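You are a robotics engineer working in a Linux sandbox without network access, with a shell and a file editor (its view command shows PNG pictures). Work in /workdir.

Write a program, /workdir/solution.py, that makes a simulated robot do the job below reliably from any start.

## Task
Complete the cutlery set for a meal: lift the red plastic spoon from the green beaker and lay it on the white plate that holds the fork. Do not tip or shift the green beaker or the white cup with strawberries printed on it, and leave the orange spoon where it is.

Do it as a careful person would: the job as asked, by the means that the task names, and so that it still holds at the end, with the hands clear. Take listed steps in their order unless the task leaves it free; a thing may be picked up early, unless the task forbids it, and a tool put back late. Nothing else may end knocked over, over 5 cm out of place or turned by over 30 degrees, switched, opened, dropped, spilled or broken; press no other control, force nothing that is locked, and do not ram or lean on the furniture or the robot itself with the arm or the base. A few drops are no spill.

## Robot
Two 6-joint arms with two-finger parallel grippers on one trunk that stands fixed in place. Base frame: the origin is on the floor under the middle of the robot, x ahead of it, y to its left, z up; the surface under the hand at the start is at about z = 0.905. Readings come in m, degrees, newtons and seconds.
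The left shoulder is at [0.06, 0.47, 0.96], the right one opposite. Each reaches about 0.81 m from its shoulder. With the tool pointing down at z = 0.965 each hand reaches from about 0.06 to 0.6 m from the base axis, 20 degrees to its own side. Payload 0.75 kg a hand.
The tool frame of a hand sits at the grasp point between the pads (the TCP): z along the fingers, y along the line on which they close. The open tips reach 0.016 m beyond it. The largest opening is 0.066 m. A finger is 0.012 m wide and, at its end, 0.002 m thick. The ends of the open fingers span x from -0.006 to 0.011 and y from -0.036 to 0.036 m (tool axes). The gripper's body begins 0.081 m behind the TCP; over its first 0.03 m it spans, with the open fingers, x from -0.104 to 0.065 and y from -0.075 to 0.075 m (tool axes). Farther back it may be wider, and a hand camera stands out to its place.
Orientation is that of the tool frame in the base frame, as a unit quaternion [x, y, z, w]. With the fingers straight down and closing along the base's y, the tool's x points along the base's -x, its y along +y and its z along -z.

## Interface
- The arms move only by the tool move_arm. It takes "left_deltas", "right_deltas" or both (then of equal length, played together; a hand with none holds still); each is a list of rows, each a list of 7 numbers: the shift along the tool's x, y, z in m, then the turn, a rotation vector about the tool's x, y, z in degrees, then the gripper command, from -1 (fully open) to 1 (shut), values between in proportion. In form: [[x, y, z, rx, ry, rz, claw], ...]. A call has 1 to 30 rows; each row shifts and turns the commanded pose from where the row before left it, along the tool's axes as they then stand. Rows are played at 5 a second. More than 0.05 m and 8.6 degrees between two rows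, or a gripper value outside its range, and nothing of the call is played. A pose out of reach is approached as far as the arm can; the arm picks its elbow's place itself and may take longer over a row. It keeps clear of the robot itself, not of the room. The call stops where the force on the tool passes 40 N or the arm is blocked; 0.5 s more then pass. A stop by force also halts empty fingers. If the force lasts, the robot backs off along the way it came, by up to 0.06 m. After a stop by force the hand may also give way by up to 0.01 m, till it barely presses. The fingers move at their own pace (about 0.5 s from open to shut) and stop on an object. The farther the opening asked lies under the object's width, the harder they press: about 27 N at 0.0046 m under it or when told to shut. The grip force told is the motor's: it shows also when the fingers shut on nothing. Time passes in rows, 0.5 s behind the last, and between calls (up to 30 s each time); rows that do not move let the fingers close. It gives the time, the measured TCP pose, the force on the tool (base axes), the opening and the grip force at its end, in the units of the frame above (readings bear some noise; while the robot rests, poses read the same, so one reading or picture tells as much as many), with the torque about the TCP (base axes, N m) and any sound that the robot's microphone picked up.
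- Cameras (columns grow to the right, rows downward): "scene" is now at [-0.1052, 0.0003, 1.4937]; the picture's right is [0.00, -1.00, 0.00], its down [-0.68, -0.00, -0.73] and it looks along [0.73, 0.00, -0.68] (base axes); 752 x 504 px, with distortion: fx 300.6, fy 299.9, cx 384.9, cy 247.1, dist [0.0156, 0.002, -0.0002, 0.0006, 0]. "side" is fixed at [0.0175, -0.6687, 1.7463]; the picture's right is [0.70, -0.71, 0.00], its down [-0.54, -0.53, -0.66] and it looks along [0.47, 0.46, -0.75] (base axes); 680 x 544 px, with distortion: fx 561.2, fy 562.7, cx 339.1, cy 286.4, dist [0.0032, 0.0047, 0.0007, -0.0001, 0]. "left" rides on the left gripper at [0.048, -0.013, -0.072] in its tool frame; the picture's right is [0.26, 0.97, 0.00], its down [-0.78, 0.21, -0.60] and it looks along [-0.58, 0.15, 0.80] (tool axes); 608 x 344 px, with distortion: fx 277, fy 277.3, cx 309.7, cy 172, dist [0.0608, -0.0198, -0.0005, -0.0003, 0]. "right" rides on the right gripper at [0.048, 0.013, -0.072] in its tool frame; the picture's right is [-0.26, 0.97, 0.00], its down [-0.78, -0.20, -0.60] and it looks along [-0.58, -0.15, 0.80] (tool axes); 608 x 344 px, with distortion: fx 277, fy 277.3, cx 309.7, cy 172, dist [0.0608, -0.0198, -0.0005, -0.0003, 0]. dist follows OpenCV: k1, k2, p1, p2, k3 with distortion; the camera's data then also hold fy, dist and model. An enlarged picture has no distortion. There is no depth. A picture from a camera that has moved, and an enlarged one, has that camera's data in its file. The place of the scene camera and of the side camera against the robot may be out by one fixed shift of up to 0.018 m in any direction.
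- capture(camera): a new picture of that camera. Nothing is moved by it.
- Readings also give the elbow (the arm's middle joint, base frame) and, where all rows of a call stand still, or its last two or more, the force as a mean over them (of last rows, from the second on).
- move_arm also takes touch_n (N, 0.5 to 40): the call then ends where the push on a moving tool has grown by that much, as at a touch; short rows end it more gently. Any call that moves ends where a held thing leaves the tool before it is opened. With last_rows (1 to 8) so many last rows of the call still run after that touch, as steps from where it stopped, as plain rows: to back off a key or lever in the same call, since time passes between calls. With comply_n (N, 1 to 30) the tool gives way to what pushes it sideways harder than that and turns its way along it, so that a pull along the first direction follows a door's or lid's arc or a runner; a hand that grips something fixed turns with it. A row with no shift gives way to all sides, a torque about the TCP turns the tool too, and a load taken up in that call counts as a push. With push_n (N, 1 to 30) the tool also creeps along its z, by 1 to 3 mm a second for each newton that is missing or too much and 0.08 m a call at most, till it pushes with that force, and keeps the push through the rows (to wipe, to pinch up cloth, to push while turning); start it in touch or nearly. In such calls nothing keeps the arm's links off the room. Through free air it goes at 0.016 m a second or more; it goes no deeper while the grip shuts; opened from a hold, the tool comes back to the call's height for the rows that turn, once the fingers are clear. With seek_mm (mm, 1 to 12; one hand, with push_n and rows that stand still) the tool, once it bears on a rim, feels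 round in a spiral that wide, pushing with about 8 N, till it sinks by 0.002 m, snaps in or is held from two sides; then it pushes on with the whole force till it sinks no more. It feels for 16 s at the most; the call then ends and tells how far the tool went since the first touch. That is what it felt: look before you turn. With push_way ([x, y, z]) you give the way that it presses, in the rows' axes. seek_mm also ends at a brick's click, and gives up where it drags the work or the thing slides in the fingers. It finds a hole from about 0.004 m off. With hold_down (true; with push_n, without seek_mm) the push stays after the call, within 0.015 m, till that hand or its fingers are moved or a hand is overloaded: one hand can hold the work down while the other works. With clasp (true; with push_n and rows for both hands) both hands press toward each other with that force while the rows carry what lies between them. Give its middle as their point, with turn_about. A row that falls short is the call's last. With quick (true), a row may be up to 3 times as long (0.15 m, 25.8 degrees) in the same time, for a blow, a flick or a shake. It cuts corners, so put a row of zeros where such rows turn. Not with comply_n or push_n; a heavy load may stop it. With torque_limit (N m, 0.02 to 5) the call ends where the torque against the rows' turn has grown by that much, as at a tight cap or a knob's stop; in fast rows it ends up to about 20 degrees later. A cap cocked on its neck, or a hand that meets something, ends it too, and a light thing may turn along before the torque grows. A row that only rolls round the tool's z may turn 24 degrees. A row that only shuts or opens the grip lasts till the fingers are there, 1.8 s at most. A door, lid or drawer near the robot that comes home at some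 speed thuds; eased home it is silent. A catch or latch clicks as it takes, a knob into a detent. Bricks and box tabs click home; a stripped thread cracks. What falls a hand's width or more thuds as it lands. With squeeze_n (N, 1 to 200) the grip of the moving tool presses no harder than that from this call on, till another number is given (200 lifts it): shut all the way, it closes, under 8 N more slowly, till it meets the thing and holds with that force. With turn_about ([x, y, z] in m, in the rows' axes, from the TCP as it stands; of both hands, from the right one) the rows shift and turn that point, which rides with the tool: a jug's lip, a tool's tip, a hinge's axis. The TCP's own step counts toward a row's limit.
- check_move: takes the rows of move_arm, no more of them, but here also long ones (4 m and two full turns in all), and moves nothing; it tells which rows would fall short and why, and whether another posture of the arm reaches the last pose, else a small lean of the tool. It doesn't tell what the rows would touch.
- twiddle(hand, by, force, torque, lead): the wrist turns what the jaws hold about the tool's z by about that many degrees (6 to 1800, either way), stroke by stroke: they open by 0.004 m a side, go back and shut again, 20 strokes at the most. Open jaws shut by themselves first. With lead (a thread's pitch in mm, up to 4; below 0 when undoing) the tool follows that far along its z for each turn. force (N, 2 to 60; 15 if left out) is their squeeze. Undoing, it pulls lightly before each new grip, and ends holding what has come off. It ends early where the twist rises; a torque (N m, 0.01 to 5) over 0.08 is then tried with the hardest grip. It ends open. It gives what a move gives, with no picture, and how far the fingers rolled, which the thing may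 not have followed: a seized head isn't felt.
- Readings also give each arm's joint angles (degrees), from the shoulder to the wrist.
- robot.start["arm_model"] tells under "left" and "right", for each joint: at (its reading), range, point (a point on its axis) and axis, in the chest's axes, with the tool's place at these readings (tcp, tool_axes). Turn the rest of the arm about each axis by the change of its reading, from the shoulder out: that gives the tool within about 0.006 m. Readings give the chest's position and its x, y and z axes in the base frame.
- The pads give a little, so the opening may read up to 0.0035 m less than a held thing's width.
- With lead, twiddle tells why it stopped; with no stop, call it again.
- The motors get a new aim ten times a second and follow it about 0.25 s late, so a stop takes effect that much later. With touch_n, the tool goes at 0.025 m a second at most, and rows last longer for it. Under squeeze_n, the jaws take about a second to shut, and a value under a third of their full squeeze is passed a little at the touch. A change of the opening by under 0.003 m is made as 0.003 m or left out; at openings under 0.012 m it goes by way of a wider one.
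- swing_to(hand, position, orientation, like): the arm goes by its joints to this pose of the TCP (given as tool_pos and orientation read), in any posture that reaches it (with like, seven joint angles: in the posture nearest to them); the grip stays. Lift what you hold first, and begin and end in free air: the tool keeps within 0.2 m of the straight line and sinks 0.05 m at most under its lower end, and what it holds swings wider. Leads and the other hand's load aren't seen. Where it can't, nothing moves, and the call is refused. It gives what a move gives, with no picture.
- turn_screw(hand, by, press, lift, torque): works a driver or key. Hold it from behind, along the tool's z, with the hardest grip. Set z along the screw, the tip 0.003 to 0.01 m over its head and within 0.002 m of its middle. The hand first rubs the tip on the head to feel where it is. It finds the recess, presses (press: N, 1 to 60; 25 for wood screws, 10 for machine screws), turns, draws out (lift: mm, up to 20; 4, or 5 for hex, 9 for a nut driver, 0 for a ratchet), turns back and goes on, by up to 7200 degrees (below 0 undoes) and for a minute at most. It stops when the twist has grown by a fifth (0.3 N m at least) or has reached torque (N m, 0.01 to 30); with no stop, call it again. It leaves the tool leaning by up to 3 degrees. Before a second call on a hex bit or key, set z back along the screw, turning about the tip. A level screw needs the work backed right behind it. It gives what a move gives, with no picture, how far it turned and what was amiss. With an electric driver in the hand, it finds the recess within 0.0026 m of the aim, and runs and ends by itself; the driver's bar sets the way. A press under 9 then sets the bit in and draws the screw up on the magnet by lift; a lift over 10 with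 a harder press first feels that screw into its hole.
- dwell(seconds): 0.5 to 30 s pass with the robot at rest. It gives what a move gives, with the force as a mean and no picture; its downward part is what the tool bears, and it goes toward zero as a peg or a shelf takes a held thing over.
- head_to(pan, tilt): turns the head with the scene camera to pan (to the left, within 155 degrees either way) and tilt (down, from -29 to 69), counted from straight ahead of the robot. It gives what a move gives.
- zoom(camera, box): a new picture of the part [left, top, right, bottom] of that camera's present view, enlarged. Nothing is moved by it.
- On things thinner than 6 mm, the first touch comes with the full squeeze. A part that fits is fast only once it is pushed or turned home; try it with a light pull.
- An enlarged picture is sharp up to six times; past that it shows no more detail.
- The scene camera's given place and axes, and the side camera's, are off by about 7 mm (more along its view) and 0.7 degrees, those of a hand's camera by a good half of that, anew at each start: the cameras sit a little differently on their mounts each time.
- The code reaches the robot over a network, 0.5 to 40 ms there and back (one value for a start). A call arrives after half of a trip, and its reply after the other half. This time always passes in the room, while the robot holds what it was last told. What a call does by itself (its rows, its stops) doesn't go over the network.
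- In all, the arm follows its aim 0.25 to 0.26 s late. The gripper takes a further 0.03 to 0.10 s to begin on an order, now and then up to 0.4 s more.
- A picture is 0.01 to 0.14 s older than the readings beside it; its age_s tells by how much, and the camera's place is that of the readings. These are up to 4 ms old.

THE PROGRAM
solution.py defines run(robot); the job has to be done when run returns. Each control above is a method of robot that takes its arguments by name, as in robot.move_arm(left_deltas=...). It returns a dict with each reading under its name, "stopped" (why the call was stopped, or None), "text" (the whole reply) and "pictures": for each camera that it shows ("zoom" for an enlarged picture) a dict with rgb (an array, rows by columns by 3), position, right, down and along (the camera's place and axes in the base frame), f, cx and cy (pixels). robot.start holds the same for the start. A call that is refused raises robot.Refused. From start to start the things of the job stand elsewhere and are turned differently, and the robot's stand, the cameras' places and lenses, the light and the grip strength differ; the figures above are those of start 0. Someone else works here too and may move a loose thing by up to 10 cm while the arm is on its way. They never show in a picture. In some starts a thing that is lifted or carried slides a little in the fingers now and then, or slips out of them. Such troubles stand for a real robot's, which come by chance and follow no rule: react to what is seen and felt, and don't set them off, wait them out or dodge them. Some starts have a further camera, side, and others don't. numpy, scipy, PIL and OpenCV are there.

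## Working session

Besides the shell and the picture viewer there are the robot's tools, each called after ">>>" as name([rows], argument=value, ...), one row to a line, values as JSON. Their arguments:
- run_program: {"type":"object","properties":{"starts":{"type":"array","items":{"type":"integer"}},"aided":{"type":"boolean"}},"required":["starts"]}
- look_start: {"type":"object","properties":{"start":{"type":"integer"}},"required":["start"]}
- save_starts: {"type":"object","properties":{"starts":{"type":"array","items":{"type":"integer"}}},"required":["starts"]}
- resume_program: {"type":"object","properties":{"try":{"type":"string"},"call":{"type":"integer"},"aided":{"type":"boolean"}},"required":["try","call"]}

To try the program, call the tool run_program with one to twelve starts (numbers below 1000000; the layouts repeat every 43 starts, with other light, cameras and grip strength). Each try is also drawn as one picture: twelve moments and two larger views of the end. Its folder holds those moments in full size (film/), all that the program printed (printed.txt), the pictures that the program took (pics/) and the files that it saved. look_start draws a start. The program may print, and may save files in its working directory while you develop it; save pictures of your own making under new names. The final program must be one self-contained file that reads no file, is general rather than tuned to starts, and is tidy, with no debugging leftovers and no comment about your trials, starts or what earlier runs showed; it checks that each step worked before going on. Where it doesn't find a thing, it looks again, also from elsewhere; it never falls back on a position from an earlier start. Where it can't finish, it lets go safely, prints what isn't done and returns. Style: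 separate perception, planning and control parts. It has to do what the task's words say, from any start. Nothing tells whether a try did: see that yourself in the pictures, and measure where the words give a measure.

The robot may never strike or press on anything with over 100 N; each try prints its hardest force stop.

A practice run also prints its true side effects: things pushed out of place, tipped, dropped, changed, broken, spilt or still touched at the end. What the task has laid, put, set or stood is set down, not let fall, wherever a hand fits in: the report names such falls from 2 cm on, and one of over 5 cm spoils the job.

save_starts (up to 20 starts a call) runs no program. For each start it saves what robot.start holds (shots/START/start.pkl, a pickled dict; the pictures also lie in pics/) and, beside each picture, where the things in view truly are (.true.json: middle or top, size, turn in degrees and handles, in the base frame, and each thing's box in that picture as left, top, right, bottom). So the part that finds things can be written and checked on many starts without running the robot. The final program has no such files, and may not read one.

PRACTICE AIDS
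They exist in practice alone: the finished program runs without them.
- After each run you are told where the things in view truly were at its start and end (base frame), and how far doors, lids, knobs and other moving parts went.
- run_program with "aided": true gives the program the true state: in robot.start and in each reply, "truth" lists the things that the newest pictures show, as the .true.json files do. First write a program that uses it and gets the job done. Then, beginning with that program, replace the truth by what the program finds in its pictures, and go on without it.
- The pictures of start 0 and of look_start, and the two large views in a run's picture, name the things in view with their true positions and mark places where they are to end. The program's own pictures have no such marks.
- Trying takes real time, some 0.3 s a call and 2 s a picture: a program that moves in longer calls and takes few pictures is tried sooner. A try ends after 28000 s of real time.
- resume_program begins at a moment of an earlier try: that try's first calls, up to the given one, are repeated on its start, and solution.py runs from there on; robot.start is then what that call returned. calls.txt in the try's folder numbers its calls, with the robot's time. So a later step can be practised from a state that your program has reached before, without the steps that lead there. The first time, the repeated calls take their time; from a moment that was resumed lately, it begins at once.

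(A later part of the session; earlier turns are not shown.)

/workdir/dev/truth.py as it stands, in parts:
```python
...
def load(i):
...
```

```bash
cd /workdir; ls; ls dev runs; cat dev/kin.py; cat dev/truth.py; cat dev/tile.py
```

```text
dev
pics
runs
shots
solution.py
start0
dev:
cal1.pkl
cal1.py
e1.py
e2.py
e3.py
e4.py
ex2.py
ex3.py
ex4.py
kin.py
m1.png
m2.png
mont.py
plan1.py
summ.py
tile.py
truth.py

runs:
004_start0
005_start0
005_start7
006_start0
006_start7
007_start1
007_start14
007_start19
007_start2
007_start20
007_start21
007_start24
007_start31
007_start38
007_start41
007_start5
007_start8
import numpy as np
from scipy.spatial.transform import Rotation as Rot
def rot_z(a):
    c,s=np.cos(a),np.sin(a); return np.array([[c,-s,0],[s,c,0],[0,0,1.]])
def rot_y(a):
    c,s=np.cos(a),np.sin(a); return np.array([[c,0,s],[0,1.,0],[-s,0,c]])
class Kin:
    def __init__(s,side):
        s.side=side; s.sign=1 if side=='right' else -1
        s.sh=np.array([.06,-.47*s.sign,.9602]); s.l1=np.hypot(.0595,.3); s.o1=np.arctan2(.0595,.3); s.l2=.3; s.l3=.1998
    def read(s,r):
        a=r[s.side+'_joint angles']; return np.radians([s.sign*a[0],a[1],a[3],s.sign*a[4],a[5],s.sign*a[6]])
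    def like(s,q):
        q=np.degrees(q); return [s.sign*q[0],q[1],0,q[2],s.sign*q[3],q[4],s.sign*q[5]]
    def fk(s,q):
        B=rot_z(q[0]); e=s.sh+B@rot_y(q[1]+s.o1)[:,2]*s.l1; F=B@rot_y(q[1]+q[2]); w=e+F[:,2]*s.l2
        R=F@rot_z(q[3])@rot_y(q[4])@rot_z(q[5]); return w+R[:,2]*s.l3,R
    def ik(s,p,R):
        w=p-R[:,2]*s.l3-s.sh; d=np.linalg.norm(w)
        if d>s.l1+s.l2-1e-4: return None
        a=np.arctan2(np.hypot(w[0],w[1]),w[2]); h=np.arctan2(w[1],w[0])
        u=a-np.arccos((s.l1**2+d*d-s.l2**2)/(2*s.l1*d)); f=a+np.arccos((s.l2**2+d*d-s.l1**2)/(2*s.l2*d))
        M=(rot_z(h)@rot_y(f)).T@R
        return np.array([h,u-s.o1,f-u+s.o1,np.arctan2(M[1,2],M[0,2]),np.arccos(np.clip(M[2,2],-1,1)),np.arctan2(M[2,1],-M[2,0])])
import pickle,json,glob,os,sys,numpy as np
def load(i):
    s=pickle.load(open(f'/workdir/shots/{i}/start.pkl','rb'))
    T={}
    for f in glob.glob(f'/workdir/shots/{i}/pics/*.true.json'):
        for t in json.load(open(f))['things']:
            n=t['name']
            if n=='baby spoon': n='red' if t['tilt']<30 else 'orange'
            T[n]=t
    return s,T
def ids(): return sorted(int(os.path.basename(p)) for p in glob.glob('/workdir/shots/*'))
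if __name__=='__main__':
  for i in ids():
    s,T=load(i)
    sp=np.array(T['red']['centre'][:2]);bk=np.array(T['green beaker']['centre'][:2]);pl=np.array(T['dinner plate']['centre'][:2]);pot=np.array(T['strawberry print pot']['centre'][:2])
    d=sp-bk; h=np.degrees(np.arctan2(d[1],d[0])); u=d/np.linalg.norm(d)
    g=bk+u*0.07
    L=np.array([.06,.47]);R=np.array([.06,-.47])
    print(f"{i:2d} side={'side' in s['pictures']:d} bk{bk} hdl{h:6.0f} off{np.linalg.norm(d):.3f} pl{pl} pot{pot} dpot{np.linalg.norm(pot-bk):.2f} | grasp L{np.linalg.norm(g-L):.2f} R{np.linalg.norm(g-R):.2f} | plate L{np.linalg.norm(pl-L):.2f} R{np.linalg.norm(pl-R):.2f}")
import sys,cv2,numpy as np
out=sys.argv[1]; nc=int(sys.argv[2]); sc=float(sys.argv[3]); ims=[]
for f in sys.argv[4:]:
    im=cv2.imread(f); im=cv2.resize(im,None,fx=sc,fy=sc,interpolation=cv2.INTER_AREA if sc<1 else cv2.INTER_CUBIC)
    cv2.putText(im,'/'.join(f.split('/')[-3:]).replace('/pics','')[-34:],(4,14),0,0.45,(0,255,255),1); ims.append(im)
H=max(i.shape[0] for i in ims);W=max(i.shape[1] for i in ims)
ims=[cv2.copyMakeBorder(i,0,H-i.shape[0],0,W-i.shape[1],0) for i in ims]
while len(ims)%nc: ims.append(ims[0]*0)
cv2.imwrite(out,np.vstack([np.hstack(ims[k:k+nc]) for k in range(0,len(ims),nc)]))
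```

```bash
cd /workdir; cat dev/plan1.py; cat dev/ex2.py; cat dev/ex4.py
```

```text
import sys,itertools; sys.path.insert(0,'dev')
from kin import *; from truth import *
np.set_printoptions(suppress=True,precision=0,linewidth=200)
def ikv(k,P,R):
    w=P-R[:,:,2]*k.l3-k.sh; d=np.linalg.norm(w,axis=1); ok=d<k.l1+k.l2-1e-4; d=np.minimum(d,k.l1+k.l2-1e-4)
    a=np.arctan2(np.hypot(w[:,0],w[:,1]),w[:,2]); h=np.arctan2(w[:,1],w[:,0])
    u=a-np.arccos((k.l1**2+d*d-k.l2**2)/(2*k.l1*d)); f=a+np.arccos((k.l2**2+d*d-k.l1**2)/(2*k.l2*d))
    M=Rot.from_euler('ZY',np.c_[h,f]).as_matrix().transpose(0,2,1)@R
    return np.degrees(np.c_[h,u-k.o1,f-u+k.o1,np.arctan2(M[:,1,2],M[:,0,2]),np.arccos(np.clip(M[:,2,2],-1,1)),np.arctan2(M[:,2,1],-M[:,2,0])]),ok
def grid(x,y,z,st=.015): return np.array(list(itertools.product(*[np.linspace(a,b,int(abs(b-a)/st)+2) for a,b in(x,y,z)])))
def grip(o,sg):
    F=[]
    for z in np.arange(.016,-.082,-.008):
        x0=np.interp(-z,[-.016,.05,.081],[-.004,-.032,-.018]); x1=np.interp(-z,[-.016,.05,.081],[.008,.022,.014]); t=np.interp(-z,[-.016,.05,.081],[.002,.026,.026])
        F+=[(x,s*(o/2+y),z) for x in(x0,(x0+x1)/2,x1) for y in(0,t) for s in(1,-1)]
    return np.vstack([F,grid((-.03,.03),(-.075,.075),(-.081,-.111),.03),grid((.036,.065),(0,.028*sg),(-.064,-.095),.03),grid((-.11,-.06),(-.022,.022),(-.09,-.135),.03),grid((-.03,.03),(-.03,.03),(-.14,-.24),.04)])
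def cyl(X,c,r,top):
    a=np.hypot(X[...,0]-c[0],X[...,1]-c[1])-r; b=X[...,2]-top
    return (np.hypot(np.maximum(a,0),np.maximum(b,0))+np.minimum(np.maximum(a,b),0)).min(-1)
def rod(X,T):
    pot=np.array(T['strawberry print pot']['centre']); a=np.radians(T['strawberry print pot']['yaw']-90); u=np.array([np.cos(a)*.407,np.sin(a)*.407,.914]); c=pot+[.028*np.cos(a),.028*np.sin(a),.022]
    if 'orange' in T: assert np.linalg.norm(c-T['orange']['centre'])<.004,(c,T['orange']['centre'])
    t=np.clip((X-c)@u,-.07,.07); return (np.linalg.norm(X-c-t[...,None]*u,axis=-1)-.006).min(-1)
G=np.array(list(itertools.product([.012,.02,.03,.04,.05,.06],range(-90,91,6),range(-72,81,6),(1,-1))))
for i in range(43):
    s,T=load(i); c=np.array(T['red']['centre']); S=rot_z(np.radians(T['red']['yaw']-90)); bk=T['green beaker']['centre']; pot=T['strawberry print pot']['centre']
    rho,al=np.radians(G[:,1]),np.radians(G[:,2]); n=np.c_[0*rho,np.sin(rho),np.cos(rho)]; y=np.c_[0*rho,np.cos(rho),-np.sin(rho)]*G[:,3:]
    z=-(np.cos(al)[:,None]*n+np.sin(al)[:,None]*[1,0,0]); R=S@np.stack([np.cross(y,z),y,z],2); P=c+G[:,:1]*S[:,0]-R@np.array([.002,0,.005])
    out=f"{i:2d} "
    for h in('left','right'):
        k=Kin(h); q,ok=ikv(k,P,R); ok&=(q[:,2]>24)&(q[:,4]>10)&(q[:,4]<115)&(abs(q[:,3])<150)&(abs(q[:,5])<168)&(q[:,1]<66)
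        I=np.flatnonzero(ok); pts=grip(.036,k.sign); cb=cp=cz=np.full(len(I),1.)
        for back in(0,.03,.06):
            X=(R[I]@(pts-[0,0,back]).T).transpose(0,2,1)+P[I,None]
            cb=np.minimum(cb,cyl(X,bk,.035,.99)); cp=np.minimum(cp,np.minimum(cyl(X,pot,.049,1.005),rod(X,T))); cz=np.minimum(cz,X[...,2].min(1)-.905)
        good=(cb>.006)&(cp>.015)&(cz>.04)
        cost=(np.abs(G[I,1])/30)**1+(np.maximum(50-q[I,2],0)/12)**2+(G[I,2]/70)**2+np.maximum(.02-cb,0)*60+np.maximum(.04-cp,0)*40+1e3*~good
        if len(I) and cost.min()<1e3:
            j=cost.argmin(); out+=f"| {h[0]} c{cost[j]:.1f} s{G[I[j],0]*1000:.0f} rho{G[I[j],1]:4.0f} al{G[I[j],2]:4.0f} el{q[I[j],2]:3.0f} w{q[I[j],4]:3.0f} cb{cb[j]*1000:3.0f} cp{cp[j]*1000:4.0f} n{good.sum():4d}"
        else: out+=f"| {h[0]} none"+' '*50
    print(out)
import pickle
LOG=[]
def ori(head,pitch,roll): return Rot.from_euler('ZYZ',[head,90+pitch,roll],degrees=True).as_matrix()
class H:
    def __init__(s,robot,side):
        s.robot=robot; s.k=Kin(side); s.side=side; s.claw=-1
    def swing(s,q):
        p,R=s.k.fk(q); s.r=s.robot.swing_to(hand=s.side,position=list(p),orientation=list(Rot.from_matrix(R).as_quat()),like=s.k.like(q)); s.q=np.array(q); s.log('swing')
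    def log(s,tag): LOG.append((tag,s.side,s.q.copy(),s.r))
    def move(s,q,tag='move'):
        n=1
        while True:
            P=[s.k.fk(s.q+(q-s.q)*t) for t in np.linspace(0,1,n+1)]
            rows=[list(a[1].T@(b[0]-a[0]))+list(Rot.from_matrix(a[1].T@b[1]).as_rotvec(degrees=True))+[s.claw] for a,b in zip(P,P[1:])]
            A=np.array(rows)
            if np.linalg.norm(A[:,:3],axis=1).max()<.03 and np.linalg.norm(A[:,3:6],axis=1).max()<8: break
            n+=1
        for i in range(0,n,30): s.r=s.robot.move_arm(**{s.side+'_deltas':rows[i:i+30]})
        s.q=np.array(q); s.log(tag)
    def settle(s,q,n=3):
        for _ in range(n): s.move(s.q+q-s.k.read(s.r),'settle')
    def cap(s,zoom=None):
        r=s.robot.capture(camera=s.side); LOG.append(('cap',s.side,s.q.copy(),{**s.r,**r}))
        if zoom is not None:
            p=r['pictures'][s.side]; d=zoom-p['position']; u,v=p['cx']+p['f']*d@p['right']/(d@p['along']), p['cy']+p['f']*d@p['down']/(d@p['along'])
            u=np.clip(u,160,448); v=np.clip(v,91,253)
            r=s.robot.zoom(camera=s.side,box=[int(u-160),int(v-90),int(u+160),int(v+90)]); LOG.append(('zoom',s.side,s.q.copy(),{**s.r,**r}))
def run(robot):
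    rng=np.random.default_rng(1)
    T={}
    r=robot.start
    hands={s:H(robot,s) for s in ('left','right')}
    home={}
    for s,h in hands.items():
        home[s]=np.radians([-5*h.k.sign,-10,65,0,105,0]); h.swing(home[s])
    r=robot.head_to(pan=0,tilt=40); r=robot.capture(camera='scene'); LOG.append(('scene',None,None,r))
    for t in r['truth']: T[t['name'] if t['name']!='baby spoon' else ('red' if t['tilt']<30 else 'orange')]=t
    c=np.array(T['red']['centre']); p=r['pictures']['scene']
    for X in (c-[0,0,.02],np.array(T['dinner plate']['centre']),np.array(T['strawberry print pot']['centre'])):
        d=X-p['position']; u,v=p['cx']+p['f']*d@p['right']/(d@p['along']), p['cy']+p['f']*d@p['down']/(d@p['along'])
        LOG.append(('szoom',None,None,robot.zoom(camera='scene',box=[int(u-63),int(v-42),int(u+63),int(v+42)])))
    for s,h in hands.items():
        n=0
        for _ in range(4000):
            if n>=9: break
            b=np.degrees(np.arctan2(*(c-h.k.sh)[1::-1]))
            R=ori(b+rng.uniform(-35,35),rng.uniform(25,85),rng.uniform(-160,160))
            al=R@np.array([-.58,-.15*h.k.sign,.8]); cam=c-[0,0,.015]-al*rng.uniform(.17,.24)+R@np.array([-.02,0,-.015]); P=cam-R@np.array([.048,.013*h.k.sign,-.072])
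            low=min((P+R@np.array(x))[2] for x in [(0,.035,.016),(0,-.035,.016),(-.11,0,-.09),(.065,0,-.07),(0,.075,-.08),(0,-.075,-.08)])
            q=h.k.ik(P,R)
            if low<1.075 or q is None or q[2]<np.radians(35) or not .35<q[4]<2 or abs(q[3])>2 or abs(q[5])>2.8: continue
            n+=1
            up=h.q.copy(); up[1]-=.15; h.move(up); up=q.copy(); up[1]-=.15; h.move(up); h.move(q); h.settle(q); h.cap(c-[0,0,.015] if n%3==0 else None)
        up=h.q.copy(); up[1]-=.2; h.move(up); h.move(home[s])
    pickle.dump(LOG,open('log.pkl','wb'))
import pickle,itertools
def run(robot):
    D={'start':robot.start}
    for s in ('left','right'):
        k=Kin(s); R=np.diag([-1.,1,-1]); p=np.array([.27,k.sh[1],1.14]); q=k.ik(p,R)
        D['park_'+s]=r=robot.swing_to(hand=s,position=list(p),orientation=[0,1,0,0],like=k.like(q))
    D['head']=robot.head_to(pan=0,tilt=42)
    for s in ('left','right','scene'): D[s]=robot.capture(camera=s)
    p=D['scene']['pictures']['scene']
    def uv(X):
        d=np.atleast_2d(X)-p['position']; return np.c_[p['cx']+p['f']*(d@p['right'])/(d@p['along']), p['cy']+p['f']*(d@p['down'])/(d@p['along'])]
    U=uv(np.array(list(itertools.product((.4,.82),(-.46,.42),(.905,1.)))))
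    D['wide']=r=robot.zoom(camera='scene',box=[int(v) for v in np.r_[U.min(0),U.max(0)]])
    pickle.dump(D,open('log.pkl','wb'))
```

```bash
cd /workdir; cat dev/cal1.py; cat shots/0/pics/*scene.true.json | head -c 2500
```

```text
import pickle,sys,numpy as np,cv2; sys.path.insert(0,'dev')
from kin import *
from scipy.optimize import least_squares
np.set_printoptions(suppress=True,precision=2,linewidth=200)
def proj(p,X):
    d=X-p['position']; z=d@p['along']; x=d@p['right']/z; y=d@p['down']/z
    if 'dist' in p:
        k1,k2,p1,p2,k3=p['dist']; r=x*x+y*y; g=1+r*(k1+r*(k2+r*k3)); x,y=x*g+2*p1*x*y+p2*(r+2*x*x),y*g+p1*(r+2*y*y)+2*p2*x*y
    return np.stack([p['cx']+p['f']*x,p['cy']+p.get('fy',p['f'])*y],1)
t=np.linspace(0,2*np.pi,24,endpoint=False)
def model(s):
    a,b,zt,wn,wt,h0,h1,rt,rb,off,tipr=s
    c=-.0735+a
    bowl=np.vstack([np.c_[c+a*k*np.cos(t),b*k*np.sin(t),0*t+z] for k,z in((1,zt),(.75,zt-(zt+.003)*.55),(.3,-.003))])
    hd=np.array([(x,sg*w,z) for x,w in((c+a-.002,wn),(.0735-tipr,wt),(.0735-tipr*.3,wt-tipr*.3),(.0735,wt-tipr)) for sg in(1,-1) for z in(h0,h1)])
    bk=np.vstack([np.c_[-off+r*np.cos(t),r*np.sin(t),0*t+z] for r,z in((rt,-.003),(rb,-.087))])
    return bowl,hd,bk
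def sd(poly,pts):
    h=poly[cv2.convexHull(poly.astype(np.float32),returnPoints=False)[:,0]]
    e=np.roll(h,-1,0)-h; n=np.c_[e[:,1],-e[:,0]]/np.maximum(np.linalg.norm(e,axis=1),1e-9)[:,None]
    return (pts@n.T-(h*n).sum(1)).max(1)
def masks(rgb):
    f=cv2.GaussianBlur(rgb.astype(np.float32),(0,0),.7); R,G,B=f[...,0],f[...,1],f[...,2]
    red=(R-np.maximum(G,B)>.25*R+8)&(G-B<.25*(R-B)); green=(G-np.maximum(R,B)>.2*G+3)
    return red,green
def contour(m,hulls,other=None):
    reg=np.zeros(m.shape,np.uint8)
    for h in hulls: cv2.fillConvexPoly(reg,cv2.convexHull(h.astype(np.int32)),1)
    reg=cv2.dilate(reg,np.ones((21,21)))
    n,lab,st,_=cv2.connectedComponentsWithStats(m.astype(np.uint8))
    keep=[i for i in range(1,n) if st[i,4]>150 and (reg[lab==i]>0).mean()>.35]
    mm=np.isin(lab,keep).astype(np.uint8)
    if other is not None: mm=cv2.morphologyEx(mm|other,cv2.MORPH_CLOSE,np.ones((7,7)))
    cs=cv2.findContours(mm,cv2.RETR_EXTERNAL,cv2.CHAIN_APPROX_NONE)[0]
    pts=np.vstack([c[:,0] for c in cs])[::3]
    ok=(pts[:,0]>1)&(pts[:,1]>1)&(pts[:,0]<m.shape[1]-2)&(pts[:,1]<m.shape[0]-2)
    if other is not None: ok&=cv2.dilate(other,np.ones((9,9)))[pts[:,1],pts[:,0]]==0
    return pts[ok]+.5,mm
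def views(run):
    L=pickle.load(open(run+'/log.pkl','rb')); V=[]
    tr=L[2][3]['truth']; sp=[x for x in tr if x['name']=='baby spoon' and x['tilt']<30][0]
    c=np.array(sp['centre']); R=rot_z(np.radians(sp['yaw']-90))
    for i,(tag,s,q,r) in enumerate(L):
        if tag in('cap','zoom') or i==3:
            p=list(r['pictures'].values())[0]
            tcp=np.array(r[s+'_tool_pos']) if s else p['position']
            V.append(dict(p=p,c=c,R=R,tcp=tcp,s=s,tag=tag,r=r,run=run))
    return V
def place(v,x,X): 
    # read-frame object = inverse of the true tool error (shift x[:3], turn x[3:] about tcp)
    W=X@v['R'].T+v['c']; return Rot.from_rotvec(-x[3:]).apply(W-x[:3]-v['tcp'])+v['tcp']
def res(v,x,s):
    b,h,k=[proj(v['p'],place(v,x,X)) for X in model(s)]
    r=np.r_[np.minimum(sd(b,v['red']),sd(h,v['red'])),sd(k,v['green'])]+.5
    return r
S0=np.array([.0215,.013,.003,.003,.006,-.003,0,.035,.027,.037,.003])
def fitview(v,s):
    red,green=masks(v['p']['rgb']); x=v.get('x',np.zeros(6))
    for it in range(2):
        b,h,k=[proj(v['p'],place(v,x,X)) for X in model(s)]
        v['red'],m=contour(red,[b,h,k]); v['green'],_=contour(green,[k],m)
        for fs in ((8,2,.7) if 'x' not in v else (.7,)):
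            x=least_squares(lambda x:np.r_[res(v,x,s),x[:3]/.03,x[3:]/(.1 if v['s'] else .003)],x,loss='cauchy',f_scale=fs,x_scale=[.001]*3+[.01]*3).x
        v['x']=x
if __name__=='__main__':
    V=[v for r in sys.argv[1:] for v in views(r)]; s=S0.copy(); W=[]
    for v in V:
        try: fitview(v,s); W.append(v)
        except Exception as e: print('fail',e)
    V=W; Z=[v for v in V if v['tag']!='cap' and np.median(np.abs(res(v,v['x'],s)))<1.5]
    def f(y): return np.concatenate([res(v,y[11+6*i:17+6*i],y[:11]) for i,v in enumerate(Z)]+[(y[:11]-S0)/.002]+[y[14+6*i:17+6*i]/(.1 if v['s'] else .002) for i,v in enumerate(Z)])
    y=least_squares(f,np.concatenate([s]+[v['x'] for v in Z]),loss='cauchy',f_scale=.7,x_scale='jac',max_nfev=25).x; s=y[:11]
    print(len(Z),'a,b,zt,wn,wt,h0,h1,rt,rb,off,tipr',s*1000)
    for v in V:
        fitview(v,s); x=v['x']
        if v['s']:
            Rt=Rot.from_quat(v['r'][v['s']+'_orientation'])
            print(v['run'][-6:],v['s'][0],v['tag'][:3],np.degrees(Kin(v['s']).read(v['r'])).round(0),'dp',(x[:3]*1000).round(1),'dR',np.degrees(x[3:]).round(1),'| tool dp',(Rt.inv().apply(x[:3])*1000).round(1),np.degrees(Rt.inv().apply(x[3:])).round(1),round(np.median(np.abs(res(v,x,s))),2))
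        else: print('scene',x[:3]*1000,np.degrees(x[3:]))
    pickle.dump((s,[{k:v[k] for k in('x','s','tag','run','tcp')}|{'r':{a:b for a,b in v['r'].items() if a not in('pictures','truth')}} for v in V]),open('dev/cal1.pkl','wb'))
{"time_s": 0.0, "things": [{"name": "baby spoon", "centre": [0.542, -0.078, 0.993], "size": [0.026, 0.147, 0.006], "yaw": 100.0, "tilt": 0, "foot_top_z": [0.99, 0.996], "box": [405, 201, 424, 233]}, {"name": "dinner plate", "centre": [0.61, 0.2, 0.914], "size": [0.25, 0.25, 0.019], "yaw": 90.0, "tilt": 0, "foot_top_z": [0.905, 0.924], "box": [279, 197, 360, 250]}, {"name": "green beaker", "centre": [0.506, -0.084, 0.948], "size": [0.07, 0.067, 0.085], "yaw": 100.0, "tilt": 0, "foot_top_z": [0.905, 0.99], "box": [403, 218, 430, 256]}, {"name": "strawberry print pot", "centre": [0.587, -0.281, 0.955], "size": [0.098, 0.096, 0.1], "yaw": -137.0, "tilt": 0, "foot_top_z": [0.905, 1.005], "box": [462, 194, 505, 241]}, {"name": "used green bowl", "centre": [0.34, -0.81, 0.936], "size": [0.144, 0.14, 0.061], "yaw": 130.0, "tilt": 0, "foot_top_z": [0.905, 0.966], "box": [702, 262, 782, 319]}, {"name": "fork", "centre": [0.574, 0.248, 0.919], "size": [0.025, 0.19, 0.004], "yaw": 89.0, "tilt": 5, "foot_top_z": [0.91, 0.929], "box": [286, 224, 301, 250]}, {"name": "dishwasher power button", "centre": [0.212, -0.69, 0.771], "handles": [[0.212, -0.688, 0.771]], "moves": "slides", "axis": [0.0, -1.0, 0.0], "now": -0.0, "shut_open": [0.0, 0.002], "box": [671, 376, 680, 384]}]}
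```

```bash
cd /workdir; mkdir -p dev/tmp; python3 -c "
import pickle,cv2,glob
for i in (1,2,5,8,14,19,20,21,24,31,38,41):
    D=pickle.load(open(f'runs/007_start{i}/log.pkl','rb'))
    p=D['wide']['pictures']['zoom']; cv2.imwrite(f'dev/tmp/w{i}.png',p['rgb'][...,::-1]); print(i,p['rgb'].shape,round(p['f']),list(D['wide'].keys())[:8])
    cv2.imwrite(f'dev/tmp/s{i}.png',D['scene']['pictures']['scene']['rgb'][...,::-1])
"; python3 dev/tile.py dev/m1.png 3 0.8 dev/tmp/w{1,2,5,8,14,19,20,21,24,31,38,41}.png
```

```text
1 (503, 752, 3) 608 ['stopped', 'text', '2.07 times; it has an f, cx and cy of its own', 'pictures']
2 (503, 752, 3) 607 ['stopped', 'text', '1.80 times; it has an f, cx and cy of its own', 'pictures']
5 (503, 752, 3) 609 ['stopped', 'text', '2.06 times; it has an f, cx and cy of its own', 'pictures']
8 (503, 752, 3) 608 ['stopped', 'text', '1.91 times; it has an f, cx and cy of its own', 'pictures']
14 (503, 752, 3) 608 ['stopped', 'text', '2.01 times; it has an f, cx and cy of its own', 'pictures']
19 (503, 752, 3) 608 ['stopped', 'text', '2.11 times; it has an f, cx and cy of its own', 'pictures']
20 (503, 752, 3) 607 ['stopped', 'text', '1.54 times; it has an f, cx and cy of its own', 'pictures']
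21 (503, 752, 3) 608 ['stopped', 'text', '2.10 times; it has an f, cx and cy of its own', 'pictures']
24 (503, 752, 3) 607 ['stopped', 'text', '2.06 times; it has an f, cx and cy of its own', 'pictures']
31 (503, 752, 3) 608 ['stopped', 'text', '1.59 times; it has an f, cx and cy of its own', 'pictures']
38 (503, 752, 3) 607 ['stopped', 'text', '1.81 times; it has an f, cx and cy of its own', 'pictures']
41 (503, 752, 3) 608 ['stopped', 'text', '1.60 times; it has an f, cx and cy of its own', 'pictures']
```

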